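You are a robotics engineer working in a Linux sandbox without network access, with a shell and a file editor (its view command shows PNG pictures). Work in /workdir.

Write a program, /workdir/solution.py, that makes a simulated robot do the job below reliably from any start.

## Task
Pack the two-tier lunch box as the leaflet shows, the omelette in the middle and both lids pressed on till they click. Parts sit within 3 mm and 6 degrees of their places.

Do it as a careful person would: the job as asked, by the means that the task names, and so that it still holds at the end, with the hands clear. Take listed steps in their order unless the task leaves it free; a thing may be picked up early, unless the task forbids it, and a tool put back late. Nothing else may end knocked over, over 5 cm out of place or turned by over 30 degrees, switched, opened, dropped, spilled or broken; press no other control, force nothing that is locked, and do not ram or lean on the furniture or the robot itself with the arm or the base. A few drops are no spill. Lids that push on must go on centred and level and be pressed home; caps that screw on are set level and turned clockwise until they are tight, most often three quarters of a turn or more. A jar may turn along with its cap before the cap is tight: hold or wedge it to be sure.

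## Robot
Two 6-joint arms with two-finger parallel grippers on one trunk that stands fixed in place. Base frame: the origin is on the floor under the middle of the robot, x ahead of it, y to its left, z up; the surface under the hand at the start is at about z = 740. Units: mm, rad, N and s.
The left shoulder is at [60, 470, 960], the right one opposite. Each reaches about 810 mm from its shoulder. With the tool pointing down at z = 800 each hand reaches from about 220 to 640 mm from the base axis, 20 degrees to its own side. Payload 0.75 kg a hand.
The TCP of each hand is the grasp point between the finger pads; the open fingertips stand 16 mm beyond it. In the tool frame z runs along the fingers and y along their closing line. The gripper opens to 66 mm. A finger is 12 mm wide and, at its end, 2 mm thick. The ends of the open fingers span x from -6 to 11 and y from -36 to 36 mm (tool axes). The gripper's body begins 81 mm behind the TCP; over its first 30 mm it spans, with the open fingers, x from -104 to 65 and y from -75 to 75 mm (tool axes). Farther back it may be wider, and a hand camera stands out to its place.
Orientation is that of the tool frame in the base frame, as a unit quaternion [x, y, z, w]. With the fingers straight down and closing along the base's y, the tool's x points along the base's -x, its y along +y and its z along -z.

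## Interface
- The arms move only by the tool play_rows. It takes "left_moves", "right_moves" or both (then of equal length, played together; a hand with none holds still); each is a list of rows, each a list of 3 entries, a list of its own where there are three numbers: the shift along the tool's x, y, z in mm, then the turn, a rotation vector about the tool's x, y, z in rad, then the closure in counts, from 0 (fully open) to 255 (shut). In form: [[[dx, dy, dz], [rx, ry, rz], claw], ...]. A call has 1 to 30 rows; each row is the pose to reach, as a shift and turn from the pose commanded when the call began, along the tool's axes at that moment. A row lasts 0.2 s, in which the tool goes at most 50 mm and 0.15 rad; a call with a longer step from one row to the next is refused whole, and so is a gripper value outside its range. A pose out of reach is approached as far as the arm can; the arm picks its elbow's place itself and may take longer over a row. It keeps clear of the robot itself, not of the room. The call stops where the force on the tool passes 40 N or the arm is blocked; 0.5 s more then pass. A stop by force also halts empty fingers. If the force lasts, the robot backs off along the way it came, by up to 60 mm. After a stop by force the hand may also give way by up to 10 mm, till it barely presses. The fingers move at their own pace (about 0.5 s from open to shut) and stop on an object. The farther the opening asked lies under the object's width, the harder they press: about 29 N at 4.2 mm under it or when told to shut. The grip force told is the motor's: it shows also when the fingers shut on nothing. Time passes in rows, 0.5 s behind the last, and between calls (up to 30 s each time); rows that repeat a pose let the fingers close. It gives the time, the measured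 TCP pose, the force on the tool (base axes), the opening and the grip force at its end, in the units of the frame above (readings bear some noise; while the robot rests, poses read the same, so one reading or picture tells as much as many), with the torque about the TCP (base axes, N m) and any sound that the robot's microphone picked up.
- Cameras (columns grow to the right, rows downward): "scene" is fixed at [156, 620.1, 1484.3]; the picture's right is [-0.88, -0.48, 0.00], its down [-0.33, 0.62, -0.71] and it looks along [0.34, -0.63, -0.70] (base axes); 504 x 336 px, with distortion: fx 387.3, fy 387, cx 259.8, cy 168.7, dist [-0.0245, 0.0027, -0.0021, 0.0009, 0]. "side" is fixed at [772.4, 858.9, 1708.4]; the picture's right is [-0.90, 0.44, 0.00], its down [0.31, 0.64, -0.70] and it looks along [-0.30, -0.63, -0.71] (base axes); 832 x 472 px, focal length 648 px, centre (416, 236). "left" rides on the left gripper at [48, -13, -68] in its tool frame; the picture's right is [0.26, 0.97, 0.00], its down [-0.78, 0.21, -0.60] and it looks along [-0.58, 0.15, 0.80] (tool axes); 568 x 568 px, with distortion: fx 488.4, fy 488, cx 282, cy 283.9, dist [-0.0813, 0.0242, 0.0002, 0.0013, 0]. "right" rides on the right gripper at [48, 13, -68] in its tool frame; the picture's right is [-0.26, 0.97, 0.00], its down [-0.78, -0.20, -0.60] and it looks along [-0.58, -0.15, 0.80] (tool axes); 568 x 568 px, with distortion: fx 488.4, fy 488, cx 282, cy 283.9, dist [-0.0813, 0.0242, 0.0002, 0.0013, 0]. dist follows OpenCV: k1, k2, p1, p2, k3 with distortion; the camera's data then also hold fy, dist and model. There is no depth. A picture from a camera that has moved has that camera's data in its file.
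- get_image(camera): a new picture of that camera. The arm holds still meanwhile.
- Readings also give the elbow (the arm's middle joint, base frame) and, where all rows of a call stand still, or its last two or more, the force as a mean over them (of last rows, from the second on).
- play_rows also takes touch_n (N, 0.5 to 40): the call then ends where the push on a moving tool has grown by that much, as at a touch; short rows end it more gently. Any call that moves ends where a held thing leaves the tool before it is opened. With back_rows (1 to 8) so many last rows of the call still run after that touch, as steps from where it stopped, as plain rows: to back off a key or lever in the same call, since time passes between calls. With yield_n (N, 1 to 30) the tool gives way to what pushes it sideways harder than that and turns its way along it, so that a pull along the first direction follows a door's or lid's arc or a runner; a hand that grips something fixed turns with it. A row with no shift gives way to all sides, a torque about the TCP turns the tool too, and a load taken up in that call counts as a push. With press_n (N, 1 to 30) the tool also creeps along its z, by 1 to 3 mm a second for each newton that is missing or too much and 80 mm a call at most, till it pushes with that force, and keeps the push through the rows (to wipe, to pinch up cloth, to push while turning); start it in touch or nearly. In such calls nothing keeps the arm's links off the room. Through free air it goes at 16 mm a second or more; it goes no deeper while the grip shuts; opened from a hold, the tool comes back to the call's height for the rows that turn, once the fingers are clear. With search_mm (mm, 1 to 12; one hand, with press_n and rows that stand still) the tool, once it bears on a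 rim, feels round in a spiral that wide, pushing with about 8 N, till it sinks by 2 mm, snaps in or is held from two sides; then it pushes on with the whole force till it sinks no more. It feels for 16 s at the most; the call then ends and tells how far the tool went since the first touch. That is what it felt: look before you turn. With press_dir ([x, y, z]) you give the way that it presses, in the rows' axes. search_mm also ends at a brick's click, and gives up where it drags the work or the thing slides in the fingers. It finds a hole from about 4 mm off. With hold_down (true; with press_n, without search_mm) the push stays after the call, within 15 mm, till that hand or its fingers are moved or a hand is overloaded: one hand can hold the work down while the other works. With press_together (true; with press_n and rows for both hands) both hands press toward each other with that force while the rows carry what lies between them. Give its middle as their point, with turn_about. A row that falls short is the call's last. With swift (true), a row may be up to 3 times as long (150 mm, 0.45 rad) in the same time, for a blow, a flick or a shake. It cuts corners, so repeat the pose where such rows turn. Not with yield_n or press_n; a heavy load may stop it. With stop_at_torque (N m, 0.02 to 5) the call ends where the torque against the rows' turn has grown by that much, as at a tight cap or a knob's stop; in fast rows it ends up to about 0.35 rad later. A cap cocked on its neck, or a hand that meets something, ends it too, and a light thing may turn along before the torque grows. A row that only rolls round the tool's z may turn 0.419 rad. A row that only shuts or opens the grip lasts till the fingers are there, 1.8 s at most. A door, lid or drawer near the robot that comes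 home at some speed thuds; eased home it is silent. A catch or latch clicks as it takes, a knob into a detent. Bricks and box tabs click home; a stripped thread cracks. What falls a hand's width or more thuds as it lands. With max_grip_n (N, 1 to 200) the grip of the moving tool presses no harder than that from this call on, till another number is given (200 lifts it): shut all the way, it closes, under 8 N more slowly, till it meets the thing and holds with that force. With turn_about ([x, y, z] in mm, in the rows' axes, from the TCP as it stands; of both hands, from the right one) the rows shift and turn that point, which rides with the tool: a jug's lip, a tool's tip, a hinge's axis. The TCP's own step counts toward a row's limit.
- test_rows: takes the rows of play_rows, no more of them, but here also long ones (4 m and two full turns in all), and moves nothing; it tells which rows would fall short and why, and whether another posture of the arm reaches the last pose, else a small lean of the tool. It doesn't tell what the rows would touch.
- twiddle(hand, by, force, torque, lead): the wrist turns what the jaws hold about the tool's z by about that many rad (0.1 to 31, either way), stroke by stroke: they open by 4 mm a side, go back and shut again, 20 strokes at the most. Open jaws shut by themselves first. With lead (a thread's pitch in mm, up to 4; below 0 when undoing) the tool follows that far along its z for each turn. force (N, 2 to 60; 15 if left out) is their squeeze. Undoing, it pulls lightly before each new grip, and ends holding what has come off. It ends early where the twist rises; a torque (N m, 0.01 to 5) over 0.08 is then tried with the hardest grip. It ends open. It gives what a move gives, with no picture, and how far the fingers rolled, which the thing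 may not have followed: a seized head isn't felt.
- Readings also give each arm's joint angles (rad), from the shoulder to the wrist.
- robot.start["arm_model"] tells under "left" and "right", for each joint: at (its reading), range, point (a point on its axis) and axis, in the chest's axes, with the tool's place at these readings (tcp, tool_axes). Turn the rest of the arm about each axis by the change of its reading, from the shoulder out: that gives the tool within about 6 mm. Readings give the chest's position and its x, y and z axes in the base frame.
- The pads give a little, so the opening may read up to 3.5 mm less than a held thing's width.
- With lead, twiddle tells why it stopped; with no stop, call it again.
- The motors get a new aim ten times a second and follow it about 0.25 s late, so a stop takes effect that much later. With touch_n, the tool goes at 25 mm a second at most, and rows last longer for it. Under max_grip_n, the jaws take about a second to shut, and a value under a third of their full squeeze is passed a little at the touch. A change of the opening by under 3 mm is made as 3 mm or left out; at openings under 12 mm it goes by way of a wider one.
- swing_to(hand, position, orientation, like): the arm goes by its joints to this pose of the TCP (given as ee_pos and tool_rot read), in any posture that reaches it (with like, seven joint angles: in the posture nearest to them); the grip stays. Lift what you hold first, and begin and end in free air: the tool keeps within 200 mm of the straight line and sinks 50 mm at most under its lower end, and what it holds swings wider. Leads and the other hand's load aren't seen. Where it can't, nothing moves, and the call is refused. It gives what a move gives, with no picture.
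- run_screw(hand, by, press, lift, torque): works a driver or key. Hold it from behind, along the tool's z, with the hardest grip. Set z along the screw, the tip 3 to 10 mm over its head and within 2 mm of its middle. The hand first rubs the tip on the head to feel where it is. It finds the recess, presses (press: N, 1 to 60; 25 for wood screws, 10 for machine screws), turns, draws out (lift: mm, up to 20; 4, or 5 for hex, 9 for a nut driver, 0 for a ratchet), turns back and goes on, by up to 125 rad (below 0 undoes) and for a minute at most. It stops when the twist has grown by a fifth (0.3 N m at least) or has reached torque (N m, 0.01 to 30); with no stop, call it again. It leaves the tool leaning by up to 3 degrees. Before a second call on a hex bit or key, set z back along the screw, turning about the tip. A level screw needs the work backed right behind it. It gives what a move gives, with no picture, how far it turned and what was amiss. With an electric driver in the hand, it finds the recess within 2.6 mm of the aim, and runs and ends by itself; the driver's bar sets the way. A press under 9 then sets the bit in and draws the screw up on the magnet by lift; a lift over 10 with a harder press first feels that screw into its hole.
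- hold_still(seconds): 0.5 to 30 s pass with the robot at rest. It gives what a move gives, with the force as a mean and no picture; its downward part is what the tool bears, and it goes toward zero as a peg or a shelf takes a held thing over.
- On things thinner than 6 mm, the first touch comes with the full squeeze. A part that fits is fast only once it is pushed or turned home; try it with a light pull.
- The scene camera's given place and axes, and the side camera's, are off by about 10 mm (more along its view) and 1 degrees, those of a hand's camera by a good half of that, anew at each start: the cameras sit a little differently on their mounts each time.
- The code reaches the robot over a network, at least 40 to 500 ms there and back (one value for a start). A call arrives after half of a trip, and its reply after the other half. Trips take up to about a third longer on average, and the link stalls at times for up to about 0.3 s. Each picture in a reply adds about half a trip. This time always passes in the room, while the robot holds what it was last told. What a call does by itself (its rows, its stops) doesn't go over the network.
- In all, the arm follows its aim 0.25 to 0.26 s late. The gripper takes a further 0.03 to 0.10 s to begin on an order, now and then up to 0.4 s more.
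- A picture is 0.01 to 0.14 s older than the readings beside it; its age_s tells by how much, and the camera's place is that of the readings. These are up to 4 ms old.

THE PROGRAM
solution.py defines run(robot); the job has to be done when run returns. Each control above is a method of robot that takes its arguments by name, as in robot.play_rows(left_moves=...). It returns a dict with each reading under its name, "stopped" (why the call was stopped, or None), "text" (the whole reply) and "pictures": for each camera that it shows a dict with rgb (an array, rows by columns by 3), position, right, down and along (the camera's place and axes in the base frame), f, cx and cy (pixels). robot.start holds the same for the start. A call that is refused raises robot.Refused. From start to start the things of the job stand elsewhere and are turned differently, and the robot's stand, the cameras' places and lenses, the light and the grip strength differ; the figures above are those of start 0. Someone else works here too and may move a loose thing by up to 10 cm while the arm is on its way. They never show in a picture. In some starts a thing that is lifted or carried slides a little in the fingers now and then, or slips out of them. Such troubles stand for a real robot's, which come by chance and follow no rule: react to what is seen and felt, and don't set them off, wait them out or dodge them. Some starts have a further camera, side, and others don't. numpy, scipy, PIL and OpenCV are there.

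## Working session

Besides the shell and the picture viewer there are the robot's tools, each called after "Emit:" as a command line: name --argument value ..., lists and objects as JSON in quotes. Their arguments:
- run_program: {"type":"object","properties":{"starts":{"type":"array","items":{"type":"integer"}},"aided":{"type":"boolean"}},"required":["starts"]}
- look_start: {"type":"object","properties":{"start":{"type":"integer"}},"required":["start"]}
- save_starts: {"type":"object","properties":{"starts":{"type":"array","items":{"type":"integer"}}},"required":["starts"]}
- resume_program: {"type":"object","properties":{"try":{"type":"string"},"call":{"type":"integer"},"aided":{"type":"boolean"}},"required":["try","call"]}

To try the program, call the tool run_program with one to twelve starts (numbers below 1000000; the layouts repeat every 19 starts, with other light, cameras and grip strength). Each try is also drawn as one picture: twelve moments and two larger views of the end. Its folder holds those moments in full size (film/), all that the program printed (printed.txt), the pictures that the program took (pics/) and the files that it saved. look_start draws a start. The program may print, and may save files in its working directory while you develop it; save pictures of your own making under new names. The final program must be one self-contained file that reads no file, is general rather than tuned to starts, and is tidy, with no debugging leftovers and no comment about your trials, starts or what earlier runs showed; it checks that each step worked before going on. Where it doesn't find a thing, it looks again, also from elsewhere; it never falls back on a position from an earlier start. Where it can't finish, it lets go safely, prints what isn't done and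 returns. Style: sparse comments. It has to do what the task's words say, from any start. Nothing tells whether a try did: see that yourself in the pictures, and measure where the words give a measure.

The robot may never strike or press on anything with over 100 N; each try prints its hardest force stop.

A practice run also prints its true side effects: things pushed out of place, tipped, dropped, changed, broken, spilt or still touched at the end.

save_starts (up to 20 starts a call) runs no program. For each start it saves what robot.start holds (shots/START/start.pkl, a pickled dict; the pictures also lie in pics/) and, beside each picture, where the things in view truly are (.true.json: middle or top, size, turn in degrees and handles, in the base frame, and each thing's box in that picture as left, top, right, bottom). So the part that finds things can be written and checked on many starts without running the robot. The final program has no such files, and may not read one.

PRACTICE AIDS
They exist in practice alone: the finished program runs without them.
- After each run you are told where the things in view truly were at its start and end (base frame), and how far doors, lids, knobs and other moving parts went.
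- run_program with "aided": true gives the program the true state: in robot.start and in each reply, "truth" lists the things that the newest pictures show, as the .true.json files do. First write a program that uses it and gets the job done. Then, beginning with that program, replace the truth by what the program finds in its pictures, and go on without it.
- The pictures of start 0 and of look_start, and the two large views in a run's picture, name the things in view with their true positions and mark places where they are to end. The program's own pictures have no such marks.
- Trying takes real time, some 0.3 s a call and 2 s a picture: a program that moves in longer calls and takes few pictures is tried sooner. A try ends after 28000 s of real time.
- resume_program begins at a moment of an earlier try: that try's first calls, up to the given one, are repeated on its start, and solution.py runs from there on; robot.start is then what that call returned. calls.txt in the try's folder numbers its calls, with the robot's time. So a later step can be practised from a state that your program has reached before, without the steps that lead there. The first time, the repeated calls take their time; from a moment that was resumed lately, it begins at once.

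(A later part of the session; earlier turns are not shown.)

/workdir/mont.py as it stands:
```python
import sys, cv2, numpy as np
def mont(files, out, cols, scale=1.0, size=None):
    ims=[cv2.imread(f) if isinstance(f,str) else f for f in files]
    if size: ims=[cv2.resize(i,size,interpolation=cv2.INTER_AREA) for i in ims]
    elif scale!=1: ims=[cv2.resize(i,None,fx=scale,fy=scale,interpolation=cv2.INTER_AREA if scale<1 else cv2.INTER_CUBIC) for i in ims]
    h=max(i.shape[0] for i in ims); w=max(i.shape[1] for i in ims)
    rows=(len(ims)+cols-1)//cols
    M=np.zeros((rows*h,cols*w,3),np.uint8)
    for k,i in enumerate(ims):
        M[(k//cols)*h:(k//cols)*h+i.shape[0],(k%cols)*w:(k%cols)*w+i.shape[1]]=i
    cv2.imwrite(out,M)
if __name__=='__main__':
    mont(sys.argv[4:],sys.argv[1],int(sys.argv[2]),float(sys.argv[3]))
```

View /workdir/v/a.png

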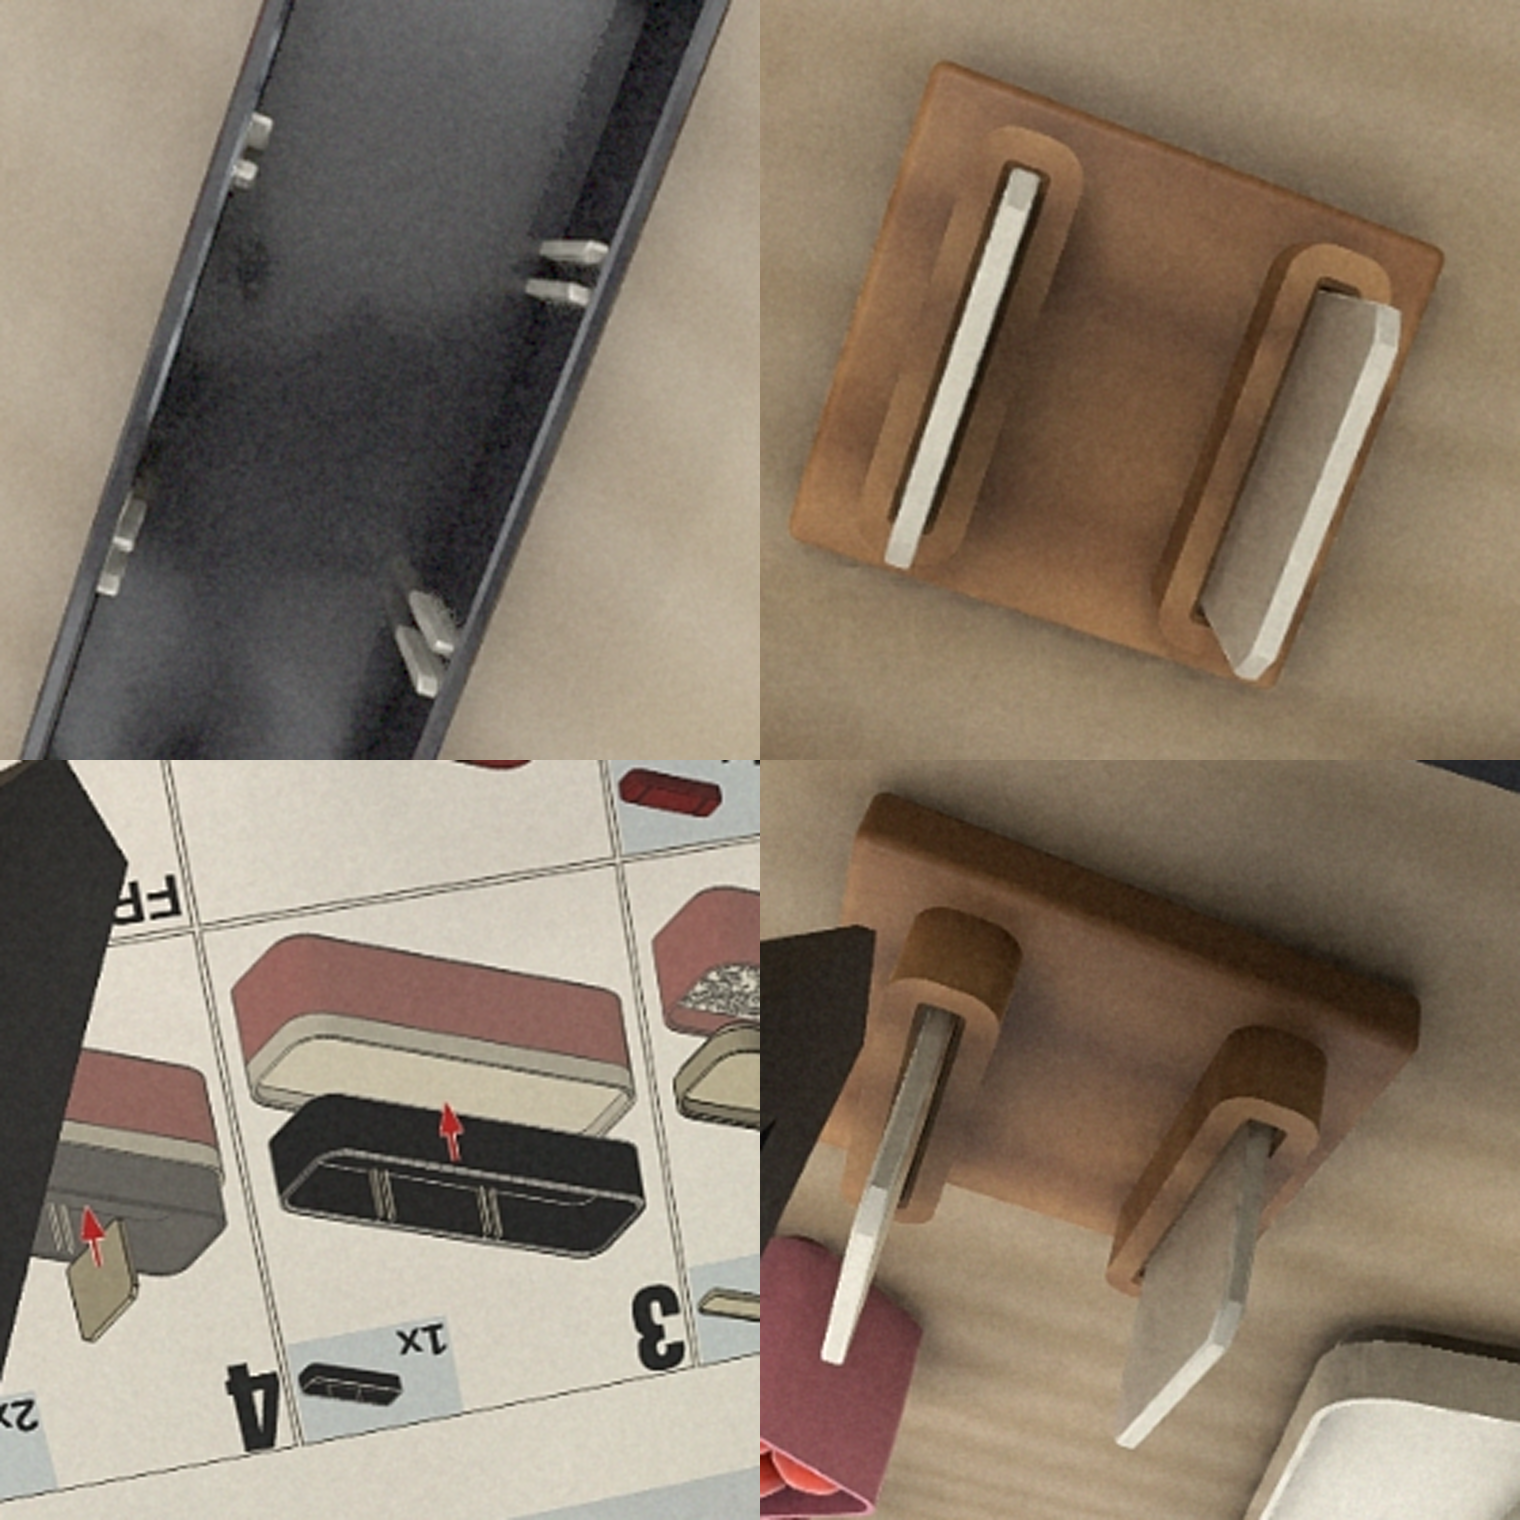

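```bash
cd /workdir; python3 - <<'E'
import pickle, numpy as np
from scipy.spatial.transform import Rotation as Rot
np.set_printoptions(precision=3,suppress=True,linewidth=200)
for i in range(19):
    s=pickle.load(open(f'shots/{i}/start.pkl','rb'))
    for h in ('left','right'):
        p=s['pictures'][h]; R=Rot.from_quat(s[h+'_tool_rot']).as_matrix(); t=np.array(s[h+'_ee_pos'])
        if i<7: print(i,h,(R.T@(p['position']-t)).round(1),R.T@p['right'],R.T@p['along'],p['f'],p['cx'],p['cy'],p['dist'],p['rgb'].shape,p['model'])
    print(i,[(c,s['pictures'][c]['rgb'].shape[:2],s['pictures'][c]['f'],s['pictures'][c].get('model')) for c in s['pictures']], s['pictures']['side']['position'])
E
```

```text
0 left [ 46.5 -13.3 -67.6] [0.257 0.966 0.001] [-0.577  0.153  0.803] 488.4 282.0 283.9 [-0.081  0.024  0.     0.001  0.   ] (568, 568, 3) radial
0 right [ 47.9  12.  -68.1] [-0.256  0.967  0.001] [-0.577 -0.154  0.802] 488.4 282.0 283.9 [-0.081  0.024  0.     0.001  0.   ] (568, 568, 3) radial
0 [('scene', (336, 504), 387.3, 'radial'), ('right', (568, 568), 488.4, 'radial'), ('left', (568, 568), 488.4, 'radial'), ('side', (472, 832), 648.4, None)] [ 772.4  858.9 1708.4]
1 left [ 48.7 -13.5 -66.8] [0.255 0.967 0.   ] [-0.578  0.152  0.802] 488.4 282.0 283.9 [-0.081  0.024  0.     0.001  0.   ] (568, 568, 3) radial
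1 right [ 47.7  13.4 -68.1] [-0.257  0.966 -0.001] [-0.576 -0.153  0.803] 488.4 282.0 283.9 [-0.081  0.024  0.     0.001  0.   ] (568, 568, 3) radial
1 [('scene', (336, 504), 444.1, 'radial'), ('right', (568, 568), 488.4, 'radial'), ('left', (568, 568), 488.4, 'radial'), ('side', (472, 832), 619.8, None)] [ 685.8  549.  1362.9]
2 left [ 48.5 -12.6 -66.9] [ 0.255  0.967 -0.001] [-0.576  0.152  0.803] 488.4 282.0 283.9 [-0.081  0.024  0.     0.001  0.   ] (568, 568, 3) radial
2 right [ 47.2  13.  -68.1] [-0.256  0.967 -0.   ] [-0.577 -0.153  0.802] 488.4 282.0 283.9 [-0.081  0.024  0.     0.001  0.   ] (568, 568, 3) radial
2 [('scene', (336, 504), 347.9, 'radial'), ('right', (568, 568), 488.4, 'radial'), ('left', (568, 568), 488.4, 'radial'), ('side', (472, 832), 483.8, None)] [ 730.9 -487.6 1581.3]
3 left [ 46.9 -11.3 -66.9] [ 0.256  0.967 -0.   ] [-0.576  0.153  0.803] 488.4 282.0 283.9 [-0.081  0.024  0.     0.001  0.   ] (568, 568, 3) radial
3 right [ 47.   12.3 -67.9] [-0.257  0.966 -0.001] [-0.577 -0.152  0.802] 488.4 282.0 283.9 [-0.081  0.024  0.     0.001  0.   ] (568, 568, 3) radial
3 [('scene', (336, 504), 353.0, 'radial'), ('right', (568, 568), 488.4, 'radial'), ('left', (568, 568), 488.4, 'radial'), ('side', (472, 832), 648.4, None)] [ -69.5  629.4 1862.5]
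4 left [ 49.1 -12.5 -67.1] [0.256 0.967 0.002] [-0.577  0.151  0.802] 488.4 282.0 283.9 [-0.081  0.024  0.     0.001  0.   ] (568, 568, 3) radial
4 right [ 48.6  13.6 -67.4] [-0.258  0.966 -0.   ] [-0.577 -0.154  0.802] 488.4 282.0 283.9 [-0.081  0.024  0.     0.001  0.   ] (568, 568, 3) radial
4 [('scene', (336, 504), 436.8, 'radial'), ('right', (568, 568), 488.4, 'radial'), ('left', (568, 568), 488.4, 'radial'), ('side', (472, 832), 636.3, None)] [ 188.2  668.1 1432. ]
5 left [ 46.9 -14.  -67.1] [ 0.257  0.966 -0.   ] [-0.577  0.154  0.802] 488.4 282.0 283.9 [-0.081  0.024  0.     0.001  0.   ] (568, 568, 3) radial
5 right [ 48.1  12.2 -68.1] [-0.255  0.967 -0.001] [-0.577 -0.152  0.803] 488.4 282.0 283.9 [-0.081  0.024  0.     0.001  0.   ] (568, 568, 3) radial
5 [('scene', (336, 504), 444.1, 'radial'), ('right', (568, 568), 488.4, 'radial'), ('left', (568, 568), 488.4, 'radial'), ('side', (472, 832), 533.0, None)] [ 868.3 -429.3 1446. ]
6 left [ 47.3 -11.5 -67.2] [ 0.255  0.967 -0.   ] [-0.577  0.153  0.802] 488.4 282.0 283.9 [-0.081  0.024  0.     0.001  0.   ] (568, 568, 3) radial
6 right [ 47.   12.4 -68.2] [-0.256  0.967  0.   ] [-0.579 -0.153  0.801] 488.4 282.0 283.9 [-0.081  0.024  0.     0.001  0.   ] (568, 568, 3) radial
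6 [('scene', (336, 504), 444.1, 'radial'), ('right', (568, 568), 488.4, 'radial'), ('left', (568, 568), 488.4, 'radial'), ('side', (472, 832), 648.4, None)] [-110.1 1339.  1694.3]
7 [('scene', (336, 504), 444.1, 'radial'), ('right', (568, 568), 488.4, 'radial'), ('left', (568, 568), 488.4, 'radial'), ('side', (472, 832), 648.4, None)] [ 705.  -855.8 1680.7]
8 [('scene', (336, 504), 383.1, 'radial'), ('right', (568, 568), 488.4, 'radial'), ('left', (568, 568), 488.4, 'radial'), ('side', (472, 832), 648.4, None)] [ -69.4 -549.1 1870.1]
9 [('scene', (336, 504), 372.9, 'radial'), ('right', (568, 568), 488.4, 'radial'), ('left', (568, 568), 488.4, 'radial'), ('side', (472, 832), 532.0, None)] [ 322.1  731.8 1399.5]
10 [('scene', (336, 504), 410.2, 'radial'), ('right', (568, 568), 488.4, 'radial'), ('left', (568, 568), 488.4, 'radial'), ('side', (472, 832), 433.0, None)] [ 766.8 -395.8 1621.6]
11 [('scene', (336, 504), 422.9, 'radial'), ('right', (568, 568), 488.4, 'radial'), ('left', (568, 568), 488.4, 'radial'), ('side', (472, 832), 543.3, None)] [ 172.4  657.3 1371.6]
12 [('scene', (336, 504), 444.1, 'radial'), ('right', (568, 568), 488.4, 'radial'), ('left', (568, 568), 488.4, 'radial'), ('side', (472, 832), 483.7, None)] [ 791.8 -530.  1443.3]
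13 [('scene', (336, 504), 342.5, 'radial'), ('right', (568, 568), 488.4, 'radial'), ('left', (568, 568), 488.4, 'radial'), ('side', (472, 832), 502.6, None)] [   9.  -244.5 1594.8]
14 [('scene', (336, 504), 414.0, 'radial'), ('right', (568, 568), 488.4, 'radial'), ('left', (568, 568), 488.4, 'radial'), ('side', (472, 832), 648.4, None)] [  58.6 1429.4 1783.6]
15 [('scene', (336, 504), 444.1, 'radial'), ('right', (568, 568), 488.4, 'radial'), ('left', (568, 568), 488.4, 'radial'), ('side', (472, 832), 638.6, None)] [ 165.7 -545.4 1449. ]
16 [('scene', (336, 504), 444.1, 'radial'), ('right', (568, 568), 488.4, 'radial'), ('left', (568, 568), 488.4, 'radial'), ('side', (472, 832), 579.9, None)] [ 565.   714.2 1390.3]
17 [('scene', (336, 504), 406.4, 'radial'), ('right', (568, 568), 488.4, 'radial'), ('left', (568, 568), 488.4, 'radial'), ('side', (472, 832), 648.4, None)] [-965.5 1209.6 2133.8]
18 [('scene', (336, 504), 383.0, 'radial'), ('right', (568, 568), 488.4, 'radial'), ('left', (568, 568), 488.4, 'radial'), ('side', (472, 832), 648.4, None)] [ 322.1 -647.4 1395.2]
```

```bash
cd /workdir; python3 - <<'E'
import pickle, numpy as np
from scipy.spatial.transform import Rotation as Rot
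np.set_printoptions(precision=3,suppress=True,linewidth=200)
def fk(h,q):
    sy=470 if h=='left' else -470
    a=-q[0] if h=='left' else q[0]
    R=Rot.from_euler('z',a).as_matrix(); p=np.array([60,sy,960.])
    R=R@Rot.from_euler('y',q[1]).as_matrix(); p=p+R@[60,0,300]
    R=R@Rot.from_euler('y',q[2]-np.pi/2).as_matrix(); e=p.copy(); p=p+R@[300,0,0]
    R=R@Rot.from_euler('x',-q[3]).as_matrix()@Rot.from_euler('y',q[4]).as_matrix()
    R=R@Rot.from_euler('x',(-q[5] if h=='left' else q[5])).as_matrix()
    return e,p,R
for i in range(4):
    s=pickle.load(open(f'shots/{i}/start.pkl','rb'))
    for h in ('left','right'):
        m=s['arm_model'][h]; q=np.delete(m['at'],2)
        e,w,R=fk(h,q); A=np.array(m['tool_axes']).T
        print(h,q,'\n e',e-[0,0,960]-m['point'][3],'w',w-[0,0,960]-m['point'][5],'tcp',R.T@(np.array(m['tcp'])-m['point'][5]), np.array(m['tcp'])+[0,0,960]-s[h+'_ee_pos'])
        print((R.T@A).ravel(), np.array(m['axis'])[4]@(w-e)/300, np.array(m['axis'])[6]@A[:,2])
E
```

```text
left [1.045 0.209 1.288 0.    1.668 1.041] 
 e [ 0.252 -0.346 -0.046] w [ 0.179 -0.418 -0.109] tcp [199.75   -0.002   0.103] [0.1 0.1 0.2]
[ 0.001  0.     1.    -0.001  1.    -0.    -1.    -0.001  0.001] -1.0000145834926977 -1.00000336
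right [ 0.533  0.216  1.414 -0.     1.533  0.528] 
 e [ 0.329  0.237 -0.118] w [ 0.363  0.213 -0.106] tcp [199.744  -0.064   0.159] [ 0.1 -0.1 -0.1]
[ 0.001  0.001  1.     0.001  1.    -0.001 -1.     0.001  0.001] 1.0000451628225715 1.0000551800000002
left [ 0.978  0.634  0.88  -0.     1.652  0.972] 
 e [ 0.22  -0.251 -0.261] w [ 0.151 -0.342 -0.257] tcp [199.762  -0.032   0.065] [ 0.   0.1 -0.1]
[ 0.001 -0.     1.    -0.001  1.     0.    -1.    -0.001  0.001] -0.9999726681637817 -1.00003587
right [ 0.179  0.093  1.589 -0.001  1.482  0.176] 
 e [ 0.465  0.05  -0.055] w [0.478 0.103 0.012] tcp [199.746  -0.488   0.205] [ 0.   0.1 -0.1]
[ 0.001  0.003  1.     0.     1.    -0.003 -1.     0.     0.001] 0.9999564436253738 1.00008166
left [1.068 0.418 0.896 0.001 1.85  1.065] 
 e [ 0.186 -0.37  -0.187] w [ 0.182 -0.357 -0.162] tcp [199.749   0.048   0.069] [ 0.1  0.1 -0.1]
[ 0.001  0.     1.    -0.001  1.     0.    -1.    -0.001  0.001] -0.9999727233192738 -1.0000832800000001
right [0.18  0.136 1.54  0.    1.486 0.177] 
 e [ 0.441  0.125 -0.084] w [ 0.476  0.076 -0.09 ] tcp [199.735  -0.007   0.106] [0. 0. 0.]
[ 0.001 -0.     1.     0.001  1.     0.    -1.     0.001  0.001] 1.000030169949754 0.9999555800000001
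left [0.961 0.556 1.102 0.001 1.51  0.956] 
 e [ 0.233 -0.322 -0.195] w [ 0.204 -0.327 -0.232] tcp [199.663  -0.017   0.147] [ 0.  -0.2  0.1]
[ 0.001  0.     1.    -0.001  1.    -0.    -1.    -0.001  0.001] -0.9999424345619544 -1.00003627
right [0.717 0.167 1.501 0.001 1.496 0.713] 
 e [ 0.345  0.247 -0.089] w [ 0.343  0.325 -0.061] tcp [199.748   0.262  -0.102] [0.  0.1 0. ]
[-0.    -0.001  1.     0.001  1.     0.001 -1.     0.001 -0.   ] 0.9999724613764046 0.9999933900000001
```

```bash
mkdir -p /workdir/src; cd /workdir; cat > src/kin.py <<'E'
import numpy as np
import cv2
from scipy.spatial.transform import Rotation as Rot

SIGN = {"left": -1.0, "right": 1.0}
FLANGE = np.array([[0.0, 0, 1], [0, 1, 0], [-1, 0, 0]])
UPPER, CRANK, FORE, HAND = np.hypot(300.0, 60.0), np.arctan2(60.0, 300.0), 300.0, 199.75


def rx(a):
    c, s = np.cos(a), np.sin(a)
    return np.array([[1, 0, 0], [0, c, -s], [0, s, c]])


def ry(a):
    c, s = np.cos(a), np.sin(a)
    return np.array([[c, 0, s], [0, 1, 0], [-s, 0, c]])


def rz(a):
    c, s = np.cos(a), np.sin(a)
    return np.array([[c, -s, 0], [s, c, 0], [0, 0, 1]])


def pose(p=(0, 0, 0), R=None):
    T = np.eye(4)
    T[:3, 3] = p
    if R is not None:
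        T[:3, :3] = R
    return T


def inv(T):
    return pose(-T[:3, :3].T @ T[:3, 3], T[:3, :3].T)


def rotvec(R):
    return Rot.from_matrix(R).as_rotvec()


def rotmat(w):
    return Rot.from_rotvec(w).as_matrix()


def fk(h, q):
    s = SIGN[h]
    R = rz(s * q[0]) @ ry(q[1])
    p = np.array([60.0, -470 * s, 960]) + R @ [60, 0, 300]
    R = R @ ry(q[2] - np.pi / 2)
    p = p + R[:, 0] * FORE
    R = R @ rx(s * q[3]) @ ry(q[4]) @ rx(s * q[5])
    return pose(p + R[:, 0] * HAND, R @ FLANGE)


def ik(h, T):
    s = SIGN[h]
    w = T[:3, 3] - HAND * T[:3, 2] - [60.0, -470 * s, 960]
    r, d = np.hypot(w[0], w[1]), np.linalg.norm(w)
    c = (d * d - UPPER ** 2 - FORE ** 2) / (2 * UPPER * FORE)
    if abs(c) > 1:
        return None
    bend, az = np.arccos(c), np.arctan2(w[1], w[0])
    rise = np.arctan2(w[2], r) + np.arctan2(FORE * np.sin(bend), UPPER + FORE * c)
    q1, q2 = np.pi / 2 - CRANK - rise, bend + CRANK
    M = (rz(az) @ ry(q1 + q2 - np.pi / 2)).T @ T[:3, :3] @ FLANGE.T
    return np.array([s * az, q1, q2, s * np.arctan2(M[1, 0], -M[2, 0]), np.arccos(np.clip(M[0, 0], -1, 1)),
                     s * np.arctan2(M[0, 1], M[0, 2])])


def down(yaw, pitch=0.0, roll=0.0):
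    return rz(yaw) @ ry(-pitch) @ rx(roll) @ np.diag([-1.0, 1, -1])
E
cat > src/exp1.py <<'E'
import pickle
def run(robot):
    LOG=[]; PICS=[]
    S={'r':robot.start}
    D=np.radians
    def meas(h):
        r=S['r']; return pose(r[h+'_ee_pos'], Rot.from_quat(r[h+'_tool_rot']).as_matrix())
    cmd={h:meas(h) for h in SIGN}; claw={h:0 for h in SIGN}
    def play(h,Ts,tag,**kw):
        rows=[]
        for T in Ts:
            d=inv(cmd[h])@T
            rows.append([list(d[:3,3]),list(rotvec(d[:3,:3])),claw[h]])
        r=robot.play_rows(**{h+'_moves':rows},**kw); S['r']=r; cmd[h]=Ts[-1]
        LOG.append(dict(tag=tag,h=h,cmd=cmd[h],r={k:v for k,v in r.items() if k not in('truth','text','pictures')}))
    def go(h,T,tag='go'):
        d=inv(cmd[h])@T; w=rotvec(d[:3,:3])
        n=int(max(1,np.ceil(np.linalg.norm(d[:3,3])/30),np.ceil(np.linalg.norm(w)/0.12)))
        play(h,[cmd[h]@pose(d[:3,3]*(k+1)/n,rotmat(w*(k+1)/n)) for k in range(n)],tag)
    def pic(c):
        r=robot.get_image(camera=c); PICS.append(dict(pic=r['pictures'][c],cam=c,r=LOG[-1]['r'],truth=r.get('truth')))
    h='right'
    T0=pose([370,-20,900],down(0.2))
    go(h,pose([370,-200,950],down(0.2))); go('left',pose([330,250,950],down(0))); go(h,T0)
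    q0=ik(h,T0)
    for j in range(6):
        for k in list(range(1,7))+list(range(5,-7,-1))+list(range(-5,1)):
            q=q0.copy(); q[j]+=k*(0.003 if j<3 else 0.006)
            play(h,[fk(h,q)],f'j{j} {k}')
    for rep in range(4):
        go(h,pose(T0[:3,3]+np.random.uniform(-30,30,3),down(0.2+np.random.uniform(-.3,.3),np.random.uniform(0,.2))),'away')
        go(h,T0,'back')
        play(h,[T0]*5,'wait')
        amp=np.array([.012,.012,.012,.03,.03,.03])
        play(h,[fk(h,q0+amp*(-1)**(k//2)*(1-(k//2)/8)) for k in range(16)]+[T0],'dither')
    for h in SIGN:
        go(h,pose([400,-SIGN[h]*150,900],down(0)))
        for c in (0,40,80,120,160,200,230,255,0):
            claw[h]=c; play(h,[cmd[h]]*3,'claw'); pic(h)
    pickle.dump((LOG,PICS),open('log.pkl','wb'))
E
cat src/kin.py src/exp1.py > solution.py; python3 -c "
import sys; sys.path.insert(0,'src')
from kin import *
T=fk('right',[0.812,0.211,1.562,-0.361,1.098,0.932]); print(T, Rot.from_matrix(T[:3,:3]).as_quat(), ik('right',T), ik('left',fk('left',[0.812,0.211,1.562,-0.361,1.098,0.932])))"
```

```text
[[-9.07504105e-01  1.44103161e-03  4.20040739e-01  4.29710622e+02]
 [-4.90621727e-03  9.99889534e-01 -1.40302694e-02 -1.71369705e+02]
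 [-4.20014557e-01 -1.47933382e-02 -9.07396787e-01  9.99279234e+02]
 [ 0.00000000e+00  0.00000000e+00  0.00000000e+00  1.00000000e+00]] [-8.87076695e-04  9.76574424e-01 -7.37875345e-03  2.15051530e-01] [ 0.812  0.211  1.562 -0.361  1.098  0.932] [ 0.812  0.211  1.562 -0.361  1.098  0.932]
```

Emit:
run_program --starts '[3]' --aided true

```text
start 3: the program ran to its end; ended at 201 s after 201 calls; force stops 0; side effects: none; picture: runs/004_start3/film.png
truly, at the start (base frame, mm): rice tier middle [519.0, -28.0, 761.0], turned -16.0 degrees; upper tier middle [601.0, 251.0, 756.0], turned 112.0 degrees; divider middle [438.0, 216.0, 770.0], turned -173.0 degrees; divider middle [443.0, 175.0, 770.0], turned -173.0 degrees; bean cup middle [465.0, -288.0, 761.0], turned -50.0 degrees; omelette cup middle [362.0, 19.0, 761.0], turned 135.0 degrees; tomato cup middle [381.0, -109.0, 761.0], turned 158.0 degrees; inner lid middle [531.0, 103.0, 749.0], turned 179.0 degrees; lunch box lid middle [606.0, -249.0, 754.0], turned -64.0 degrees; divider rack middle [441.0, 196.0, 751.0], turned -83.0 degrees; filter spout middle [425.0, 378.0, 811.0], turned -90.0 degrees; spout stand middle [425.0, 425.0, 753.0], turned -90.0 degrees
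truly, at the end (base frame, mm): rice tier middle [519.0, -28.0, 761.0], turned -16.0 degrees; upper tier middle [601.0, 251.0, 756.0], turned 112.0 degrees; divider middle [438.0, 216.0, 770.0], turned -173.0 degrees; divider middle [443.0, 175.0, 770.0], turned -173.0 degrees; bean cup middle [465.0, -288.0, 761.0], turned -50.0 degrees; omelette cup middle [362.0, 19.0, 761.0], turned 135.0 degrees; tomato cup middle [381.0, -109.0, 761.0], turned 158.0 degrees; inner lid middle [531.0, 103.0, 749.0], turned 179.0 degrees; lunch box lid middle [606.0, -249.0, 754.0], turned -64.0 degrees; divider rack middle [441.0, 196.0, 751.0], turned -83.0 degrees; filter spout middle [425.0, 378.0, 811.0], turned -90.0 degrees; spout stand middle [425.0, 425.0, 753.0], turned -90.0 degrees; cartridge stopper middle [425.0, 465.0, 771.0], turned 90.0 degrees; filter housing middle [600.0, 425.0, 805.0], turned 90.0 degrees; leaflet middle [819.0, 24.0, 873.0], turned -89.0 degrees
```

```bash
cd /workdir; ls runs; cat > an1.py <<'E'
import sys,pickle,glob; sys.path.insert(0,'src')
from kin import *
np.set_printoptions(precision=1,suppress=True,linewidth=200)
LOG,PICS=pickle.load(open(sorted(glob.glob('runs/*/log.pkl'))[-1],'rb'))
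for l in LOG:
    h=l['h']; r=l['r']; M=pose(r[h+'_ee_pos'], Rot.from_quat(r[h+'_tool_rot']).as_matrix())
    if l['tag']=='j0 1' or 'q0' not in dir(): q0=ik(h,LOG[2]['cmd'])
    qc=ik(h,l['cmd']); qm=np.delete(r[h+'_joint angles'],2)
    if l['tag'][0]=='j':
        j=int(l['tag'][1])
        if l['tag'].endswith(' 1') and prev!=j: print('\nJ',j,end=': ')
        print(f"{1000*(qc-q0)[j]:.0f}>{1000*(qm-q0)[j]:.0f}",end=' '); prev=j
    else: print(l['tag'],h,1000*(qm-qc),(M-l['cmd'])[:3,3],r[h+'_contact_force'],r[h+'_grip_width'],r['clock']); prev=-1
E
python3 an1.py
```

```text
002_start1
003_start1
004_start3
go right [  0.5  -7.7 -10.3  -3.    4.5  10.5] [1.6 0.6 6.2] [0.5, -0.6, 2.0] 66.0 1.2
go left [ 2.3  6.4 -5.9  7.  -0.1  0.3] [-0.2 -2.7 -0.2] [2.8, -3.1, -0.1] 66.0 3.4
go right [-0.6  3.3 -3.7 -9.   5.8 -1.6] [ 1.4 -2.  -0.7] [-4.3, -6.7, -0.4] 66.0 5.4

J 0: 3>-1 6>-1 9>1 12>6 15>8 18>11 15>11 12>11 9>11 6>11 3>6 -0>6 -3>4 -6>1 -9>-3 -12>-6 -15>-10 -18>-12 -15>-13 -12>-13 -9>-13 -6>-12 -3>-10 -0>-6 
J 1: 3>10 6>10 9>10 12>11 15>15 18>18 15>20 12>22 9>22 6>22 3>22 -0>22 -3>22 -6>22 -9>22 -12>13 -15>13 -18>13 -15>13 -12>11 -9>11 -6>11 -3>11 -0>11 
J 2: 3>-12 6>-12 9>-7 12>-4 15>-2 18>2 15>2 12>2 9>-5 6>-5 3>-9 0>-9 -3>-9 -6>-11 -9>-17 -12>-21 -15>-23 -18>-24 -15>-24 -12>-24 -9>-24 -6>-24 -3>-21 0>-16 
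J 3: 6>-5 12>5 18>5 24>17 30>19 36>31 30>26 24>26 18>12 12>10 6>3 0>-2 -6>-10 -12>-12 -18>-17 -24>-31 -30>-33 -36>-44 -30>-40 -24>-35 -18>-30 -12>-24 -6>-19 0>-10 
J 4: 6>9 12>14 18>21 24>28 30>34 36>41 30>44 24>34 18>23 12>25 6>20 -0>14 -6>6 -12>2 -18>-7 -24>-14 -30>-21 -36>-24 -30>-22 -24>-12 -18>-14 -12>-3 -6>9 -0>6 
J 5: 6>2 12>7 18>10 24>14 30>23 36>37 30>37 24>33 18>30 12>17 6>17 0>7 -6>7 -12>-9 -18>-14 -24>-18 -30>-18 -36>-33 -30>-33 -24>-28 -18>-26 -12>-18 -6>-14 0>-9 away right [ -4.7  25.8 -13.7  -4.3   4.   -8.8] [ 3.5 -1.8 -9.5] [4.4, 6.4, -1.8] 66.0 135.6
back right [ 4.4 -0.7  7.3 -7.  -0.2  7.4] [-2.  -0.8 -1.1] [-4.7, -6.5, -0.3] 66.0 136.7
wait right [ 4.4  1.3  2.3 -7.   3.8  5.4] [-1.7 -0.4 -0.8] [-5.2, -6.9, -0.2] 66.0 138.4
dither right [ -2.6  15.3 -11.7  -9.    6.8   0.4] [ 2.5 -1.6 -4.1] [-0.3, -2.4, -0.7] 66.0 142.4
away right [-2.7  2.7 -9.8 -1.   9.3 -8.8] [ 1.9 -1.   2.1] [-1.5, -3.5, 0.5] 66.0 143.5
back right [  1.4  31.3 -11.7 -12.    6.8   7.4] [  0.9  -1.8 -13. ] [0.4, 1.9, -1.5] 66.0 144.6
wait right [  1.4  31.3 -11.7  -9.    6.8   2.4] [  0.5  -1.4 -12.6] [1.0, 1.8, -1.1] 66.0 146.3
dither right [ -0.6  24.3 -10.7  -9.   10.8   0.4] [ 0.5 -2.3 -9.7] [-1.2, -3.4, -2.4] 66.0 150.4
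away right [ -2.8  29.8 -18.5  -5.    9.3  11.4] [ 2.8  0.1 -9.2] [5.0, 7.5, 1.0] 66.0 151.5
back right [ 2.4 -0.7  2.3 -9.  -0.2 -3.6] [-0.2 -1.1 -0.1] [-3.9, -6.7, -0.7] 66.0 152.6
wait right [ 2.4  1.3 -1.7 -9.  -0.2 -1.6] [ 0.  -0.6 -0.1] [-4.2, -6.9, -0.5] 66.0 154.3
dither right [ -0.6  18.3 -20.7  -7.    8.8   0.4] [ 2.2  0.7 -3.6] [4.5, 5.5, 1.0] 66.0 158.4
away right [  5.7  27.9 -17.3  -2.9  11.8   6.4] [-2.1  2.1 -9.2] [4.1, 5.9, -1.1] 66.0 159.7
back right [ -4.6   3.3  -1.7 -10.   -0.2  -6.6] [ 3.  -2.6 -0.9] [-5.9, -7.0, 0.1] 66.0 160.9
wait right [-4.6  4.3 -4.7 -9.   3.8 -4.6] [ 2.9 -2.1 -0.7] [-2.0, -4.0, 0.2] 66.0 162.6
dither right [  1.4  15.3 -15.7  -9.    6.8   0.4] [ 2.1  0.2 -3. ] [1.5, 2.2, 0.9] 66.0 166.7
go left [ -6.1 -11.5  14.   10.   -3.1 -10.1] [-1.5  2.6  2.2] [-4.0, 3.6, -0.7] 66.0 168.4
claw left [-6.1 -8.5  8.  10.  -3.1 -8.1] [-0.7  1.9  1.7] [-3.2, 5.1, 0.1] 66.0 169.7
claw left [-5.1 -3.5  3.   7.   3.9 -6.1] [-0.3  1.8  1.2] [-3.1, 2.1, -0.7] 55.9 171.4
claw left [-5.1 -3.5  3.   7.  -5.1 -5.1] [0.6 0.7 1.2] [-0.3, -0.5, 0.8] 45.0 173.2
claw left [-5.1 -3.5  1.   5.  -0.1 -3.1] [0.5 1.2 1.2] [-2.7, 1.8, 0.8] 34.9 174.7
claw left [-5.1 -3.5  1.   7.  -0.1 -3.1] [0.2 0.8 1.3] [-0.2, 1.9, -1.1] 25.1 176.4
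claw left [-5.1 -3.5  1.   9.  -0.1 -6.1] [0.  0.4 1.3] [-1.4, 1.2, 0.5] 13.9 178.3
claw left [-5.1 -3.5  0.   7.   4.9 -5.1] [-0.6  1.3  1.4] [-3.1, 4.1, -0.6] 6.0 179.8
claw left [-5.1 -3.5  0.   7.  -2.1 -3.1] [0.7 0.4 1.4] [0.1, -0.7, 0.7] 0.0 181.7
claw left [-3.1 -3.5  0.   5.  -2.1 -3.1] [0.5 0.6 1.4] [-0.8, 1.8, -0.2] 66.0 183.7
go right [  1.9  24.5 -18.   -2.    6.9   5.9] [ 0.8  2.1 -6.1] [4.6, 4.1, 0.1] 66.0 185.6
claw right [  1.9  22.5 -16.    0.    6.9   5.9] [ 0.4  1.8 -6.3] [3.4, 4.4, -0.6] 66.0 186.9
claw right [  1.9  22.5 -14.   -2.    3.9   5.9] [ 0.8  1.7 -6.3] [4.6, 4.1, -0.4] 55.9 188.6
claw right [ 1.9 19.5 -9.  -3.  -0.1  5.9] [ 0.7  1.1 -6.7] [4.9, 3.8, 0.5] 45.0 190.2
claw right [ 1.9 19.5 -9.  -2.   4.9  3.9] [-0.4  0.6 -6.3] [0.9, 0.4, -1.9] 34.9 191.7
claw right [ 1.9 19.5 -9.  -2.   4.9  3.9] [-0.1  0.4 -6.1] [1.0, 2.9, -1.1] 25.1 193.4
claw right [ 1.9 17.5 -9.  -3.   3.9  3.9] [ 0.2  0.3 -6.2] [2.9, 3.1, -0.2] 13.9 195.2
claw right [ 1.9 17.5 -9.  -2.   6.9  3.9] [-0.8  0.3 -5.8] [0.5, 1.0, -0.9] 6.0 196.9
claw right [ 1.9 17.5 -9.  -3.   6.9  3.9] [-0.5  0.1 -5.7] [2.4, 2.0, -1.5] 0.0 198.5
claw right [ 1.9 17.5 -9.   0.   3.9  3.9] [-0.4  0.8 -5.5] [0.6, 0.9, -2.2] 66.0 200.4
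```

```bash
cd /workdir; cat > an1.py <<'E'
import sys,pickle,glob; sys.path.insert(0,'src')
from kin import *
np.set_printoptions(precision=1,suppress=True,linewidth=200)
LOG,PICS=pickle.load(open('runs/004_start3/log.pkl','rb'))
q0=ik('right',LOG[2]['cmd']); print(q0*1000)
for l in LOG[2:78]:
    h=l['h']; r=l['r']; M=pose(r[h+'_ee_pos'], Rot.from_quat(r[h+'_tool_rot']).as_matrix())
    qc=ik(h,l['cmd']); qm=np.delete(r[h+'_joint angles'],2)
    print(l['tag'],(1000*(qm-q0)).round().astype(int),(l['cmd']-LOG[2]['cmd'])[:3,3],(M-LOG[2]['cmd'])[:3,3],r[h+'_contact_force'])
E
python3 an1.py; python3 - <<'E'
import pickle,cv2
from mont import mont
LOG,PICS=pickle.load(open('runs/004_start3/log.pkl','rb'))
mont([p['pic']['rgb'][...,::-1].copy() for i,p in enumerate(PICS) if i%9 in (0,2,4,6,7)],'v/a.png',5,0.6)
E
```

```text
[ 967.6  752.7  945.7    0.  1443.2  767.6]
go [-1  3 -4 -9  6 -2] [0. 0. 0.] [ 1.4 -2.  -0.7] [-4.3, -6.7, -0.4]
j0 1 [ -1   8 -14  -5  13  -2] [-1.4  0.9  0. ] [ 1.2 -0.8  0.2] [-4.4, -7.5, -1.0]
j0 2 [ -1   8 -14  -5  13  -2] [-2.7  1.9  0. ] [ 1.2 -0.6  0.3] [-0.1, -1.2, 0.2]
j0 3 [  1   8 -14  -5  13   2] [-4.1  2.8  0. ] [0.4 0.2 0.2] [-2.3, -4.5, 0.0]
j0 4 [  6   8 -14  -7   4   2] [-5.4  3.7  0. ] [-0.7  2.7  0.3] [0.9, 0.7, 0.7]
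j0 5 [  8   8 -16  -7  13   2] [-6.8  4.6  0. ] [-2.8  1.9  0. ] [-4.2, -7.7, -0.3]
j0 6 [ 11   8 -16  -7  13   2] [-8.1  5.5  0. ] [-3.8  3.2  0.1] [-1.5, -2.8, -0.1]
j0 5 [ 11   8 -16  -7  14   2] [-6.8  4.6  0. ] [-4.2  3.4  0.2] [-5.6, -7.3, -0.4]
j0 4 [ 11   8 -17  -7  13   2] [-5.4  3.7  0. ] [-4.   3.7  0.2] [-1.6, -3.8, 0.4]
j0 3 [ 11   8 -17  -7  13   2] [-4.1  2.8  0. ] [-3.9  3.7  0.3] [-1.1, -2.5, 1.0]
j0 2 [ 11  10 -17  -7  13  -2] [-2.7  1.9  0. ] [-3.6  3.5  0.3] [-3.5, -5.0, -0.3]
j0 1 [  6  10 -17  -3   9  -2] [-1.4  0.9  0. ] [-1.2  2.6  0.4] [-0.3, 0.6, 0.3]
j0 0 [  6  10 -17  -7   9   0] [ 0. -0.  0.] [-0.4  1.9  0.1] [-0.6, -0.9, 0.9]
j0 -1 [  4  10 -17  -9   9   0] [ 1.3 -0.9  0. ] [-0.2  1.8  0.1] [-1.5, -1.1, 0.8]
j0 -2 [  1  10 -17  -9   9   0] [ 2.7 -1.9  0. ] [1.3 0.7 0.1] [0.2, 1.1, 0.4]
j0 -3 [ -3  10 -17  -9  14   0] [ 4.  -2.8  0. ] [ 2.8 -1.5  0.2] [-3.0, -3.5, -0.6]
j0 -4 [ -6  10 -17  -3  13   0] [ 5.4 -3.8  0. ] [ 3.8 -1.8  0. ] [0.4, 0.5, 0.4]
j0 -5 [-10  10 -17  -3  11  -2] [ 6.7 -4.7  0. ] [ 5.5 -2.5  0.1] [-0.5, -0.3, 0.5]
j0 -6 [-12  10 -17  -7   9  -2] [ 8.  -5.7  0. ] [ 6.8 -3.  -0.2] [1.1, 1.3, 1.0]
j0 -5 [-13  10 -16  -5   6  -2] [ 6.7 -4.7  0. ] [ 7.6 -3.  -0.6] [2.6, 4.1, 2.3]
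j0 -4 [-13  10 -14  -5   6   0] [ 5.4 -3.8  0. ] [ 7.3 -3.1 -1.1] [1.3, 4.3, 1.2]
j0 -3 [-13  10 -14  -5  11   0] [ 4.  -2.8  0. ] [ 6.3 -4.6 -1.1] [-3.4, -3.4, -0.8]
j0 -2 [-12  10 -14  -5   6   0] [ 2.7 -1.9  0. ] [ 6.8 -3.2 -1.3] [1.9, 2.9, 0.8]
j0 -1 [-10  10 -14  -5   4   0] [ 1.3 -0.9  0. ] [ 5.8 -2.6 -1.4] [2.6, 2.8, 1.0]
j0 0 [ -6  10 -12  -5   4   0] [ 0. -0.  0.] [ 4.5 -1.6 -1.6] [2.5, 2.8, 0.8]
j1 1 [ -6  10 -12  -5   2   0] [-0.1 -0.2 -1.6] [ 4.4 -1.4 -1.7] [0.7, 0.6, 0.7]
j1 2 [ -6  10 -12  -5   2   0] [-0.2 -0.3 -3.3] [ 4.3 -1.3 -1.8] [1.9, 1.5, 0.5]
j1 3 [ -5  10 -11  -7   7   0] [-0.3 -0.5 -4.9] [ 3.2 -2.2 -2.5] [-2.7, -3.9, 0.2]
j1 4 [ -5  11 -11  -7   7   0] [-0.4 -0.6 -6.6] [ 3.  -1.9 -3.4] [-2.3, -2.1, 0.5]
j1 5 [ -5  15 -11  -7   2   0] [-0.5 -0.8 -8.2] [ 3.1 -1.5 -4.7] [-0.6, -0.7, 0.5]
j1 6 [ -5  18 -11  -9   6   2] [-0.7 -1.  -9.8] [ 3.2 -2.1 -6.6] [-1.7, -2.6, 0.4]
j1 5 [ -5  20 -11  -9   9   2] [-0.5 -0.8 -8.2] [ 2.4 -2.8 -8.1] [-4.6, -7.0, -0.2]
j1 4 [ -5  22 -12  -9  16   2] [-0.4 -0.6 -6.6] [ 1.9 -3.3 -7.7] [-4.8, -7.4, 0.3]
j1 3 [ -3  22 -17  -9   6   2] [-0.3 -0.5 -4.9] [ 3.6 -0.8 -6.8] [1.8, 2.7, 0.2]
j1 2 [ -3  22 -17  -9   6   2] [-0.2 -0.3 -3.3] [ 3.5 -0.8 -6.9] [3.6, 3.2, 1.0]
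j1 1 [ -3  22 -17  -9  13   2] [-0.1 -0.2 -1.6] [ 2.2 -2.1 -6.6] [-2.3, -3.8, -0.5]
j1 0 [ -3  22 -17  -9  14   2] [ 0. -0.  0.] [ 2.2 -2.  -6.5] [-1.5, -2.3, -1.1]
j1 -1 [ -3  22 -21  -9  18   2] [0.1 0.1 1.6] [ 2.1 -2.2 -5.6] [-3.3, -3.8, -1.9]
j1 -2 [ -3  22 -21  -3  11   2] [0.2 0.3 3.3] [ 2.4 -0.4 -5.6] [3.1, 4.9, -0.9]
j1 -3 [ -3  22 -21  -3  13   2] [0.3 0.4 4.9] [ 2.2 -0.6 -5.5] [1.8, 1.3, -0.9]
j1 -4 [ -3  13 -11  -5   0   2] [0.4 0.6 6.6] [ 2.6 -0.3 -4.2] [5.3, 6.8, -0.7]
j1 -5 [ -3  13 -11  -5   4   2] [0.5 0.7 8.2] [ 2.2 -1.  -4.3] [2.8, 1.4, -0.8]
j1 -6 [ -3  13 -11  -5   9   2] [0.6 0.8 9.8] [ 1.7 -1.6 -3.8] [1.2, 0.8, -2.5]
j1 -5 [ -3  13 -11  -5   9   2] [0.5 0.7 8.2] [ 1.7 -1.5 -3.5] [2.8, 3.5, -1.4]
j1 -4 [ -3  11 -11  -5   4   2] [0.4 0.6 6.6] [ 2.1 -0.6 -3.4] [2.6, 4.9, -0.8]
j1 -3 [-3 11 -9 -5  4  2] [0.3 0.4 4.9] [ 1.9 -1.3 -4. ] [-1.1, -2.2, -1.8]
j1 -2 [ -3  11 -12  -5  11   2] [0.2 0.3 3.3] [ 1.6 -1.8 -2.9] [-1.3, -3.0, -1.2]
j1 -1 [ -3  11 -12  -5   2   2] [0.1 0.1 1.6] [ 2.8 -0.2 -2.9] [3.3, 4.8, 0.5]
j1 0 [ -3  11 -11  -5  14   2] [ 0. -0.  0.] [ 1.1 -2.4 -3. ] [-4.6, -5.7, -1.3]
j2 1 [ -3  11 -12  -5  14   2] [-0.4 -0.6 -0.9] [ 1.  -2.3 -2.9] [-2.6, -3.3, -1.1]
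j2 2 [ -3  11 -12  -5   6   2] [-0.8 -1.2 -1.8] [ 2.2 -0.9 -2.8] [3.4, 4.5, 1.3]
j2 3 [-3 11 -7 -5  6  2] [-1.2 -1.8 -2.7] [ 1.7 -1.5 -4. ] [0.4, 0.4, 0.9]
j2 4 [-3 11 -4 -5  4  2] [-1.6 -2.4 -3.6] [ 1.2 -2.1 -5.6] [3.4, 4.4, 0.7]
j2 5 [-3 11 -2 -5  6  2] [-2.  -3.  -4.4] [ 0.8 -2.6 -5.7] [1.5, 1.4, -0.1]
j2 6 [-3 11  2 -5  4  2] [-2.5 -3.6 -5.3] [ 0.6 -3.  -6.5] [3.0, 3.7, 1.6]
j2 5 [-3 11  2 -5  6  2] [-2.  -3.  -4.4] [ 0.3 -3.3 -6.6] [-1.0, -1.4, -0.8]
j2 4 [-3 11  2 -5 11  2] [-1.6 -2.4 -3.6] [-0.3 -4.3 -6.5] [-2.4, -3.9, -1.1]
j2 3 [-3 11 -5 -5 11  2] [-1.2 -1.8 -2.7] [ 0.5 -3.  -5. ] [0.3, -0.6, 0.2]
j2 2 [-3 11 -5 -5  7  2] [-0.8 -1.2 -1.8] [ 0.8 -2.5 -5.1] [-1.6, -3.0, -0.4]
j2 1 [-1 11 -9 -5 13  2] [-0.4 -0.6 -0.9] [ 0.7 -2.5 -3.6] [-4.9, -5.9, -1.5]
j2 0 [-1 11 -9 -5  6  2] [ 0. -0.  0.] [ 1.8 -1.  -3.6] [2.0, 2.5, 0.5]
j2 -1 [-1 11 -9 -5  9  2] [0.4 0.6 0.9] [ 1.4 -1.5 -3.6] [-2.6, -5.2, -0.9]
j2 -2 [ -1  11 -11  -5   9   2] [0.8 1.2 1.8] [ 1.4 -1.4 -3.2] [-2.5, -3.0, -0.8]
j2 -3 [ -1  11 -17  -5  13   2] [1.2 1.8 2.7] [ 1.9 -0.4 -1.2] [-4.4, -5.5, -1.6]
j2 -4 [ -1  11 -21  -5  11   2] [1.6 2.3 3.6] [2.6 0.8 0. ] [-1.3, -1.8, -1.0]
j2 -5 [ -1  11 -23  -5  11   2] [2.  2.9 4.5] [2.6 0.8 0.5] [-4.6, -4.9, -1.1]
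j2 -6 [ -1  11 -24  -5   9   2] [2.4 3.5 5.4] [3.2 1.4 0.7] [-2.5, -3.5, -1.1]
j2 -5 [ -1  11 -24  -5   4   2] [2.  2.9 4.5] [3.8 2.2 0.8] [1.1, 2.3, -0.6]
j2 -4 [ -1  11 -24  -5   2   2] [1.6 2.3 3.6] [3.9 2.5 0.8] [1.3, 3.0, 1.2]
j2 -3 [ -1  11 -24  -5  11   2] [1.2 1.8 2.7] [3.1 1.  0.7] [-3.3, -3.5, -0.6]
j2 -2 [ -1  11 -24  -5   9   2] [0.8 1.2 1.8] [3.4 1.5 0.6] [2.6, 2.8, 0.9]
j2 -1 [ -1  11 -21  -5   4   2] [0.4 0.6 0.9] [3.4 1.7 0.1] [3.3, 4.9, 0.8]
j2 0 [ -1  11 -16  -5   4   3] [ 0. -0.  0.] [ 2.7  0.9 -1.6] [2.4, 4.0, 0.8]
j3 1 [ -1  11 -16  -5   4   3] [-1.   0.7  0. ] [ 2.6  0.8 -1.7] [1.6, 2.0, 0.9]
j3 2 [ -1  11 -16   5   6   2] [-2.   1.4  0. ] [ 0.6  1.7 -1.9] [-0.5, -1.8, 0.5]
j3 3 [ -1  11 -16   5   6   3] [-2.9  2.   0. ] [ 0.5  1.7 -1.9] [1.7, 2.3, 0.5]
```

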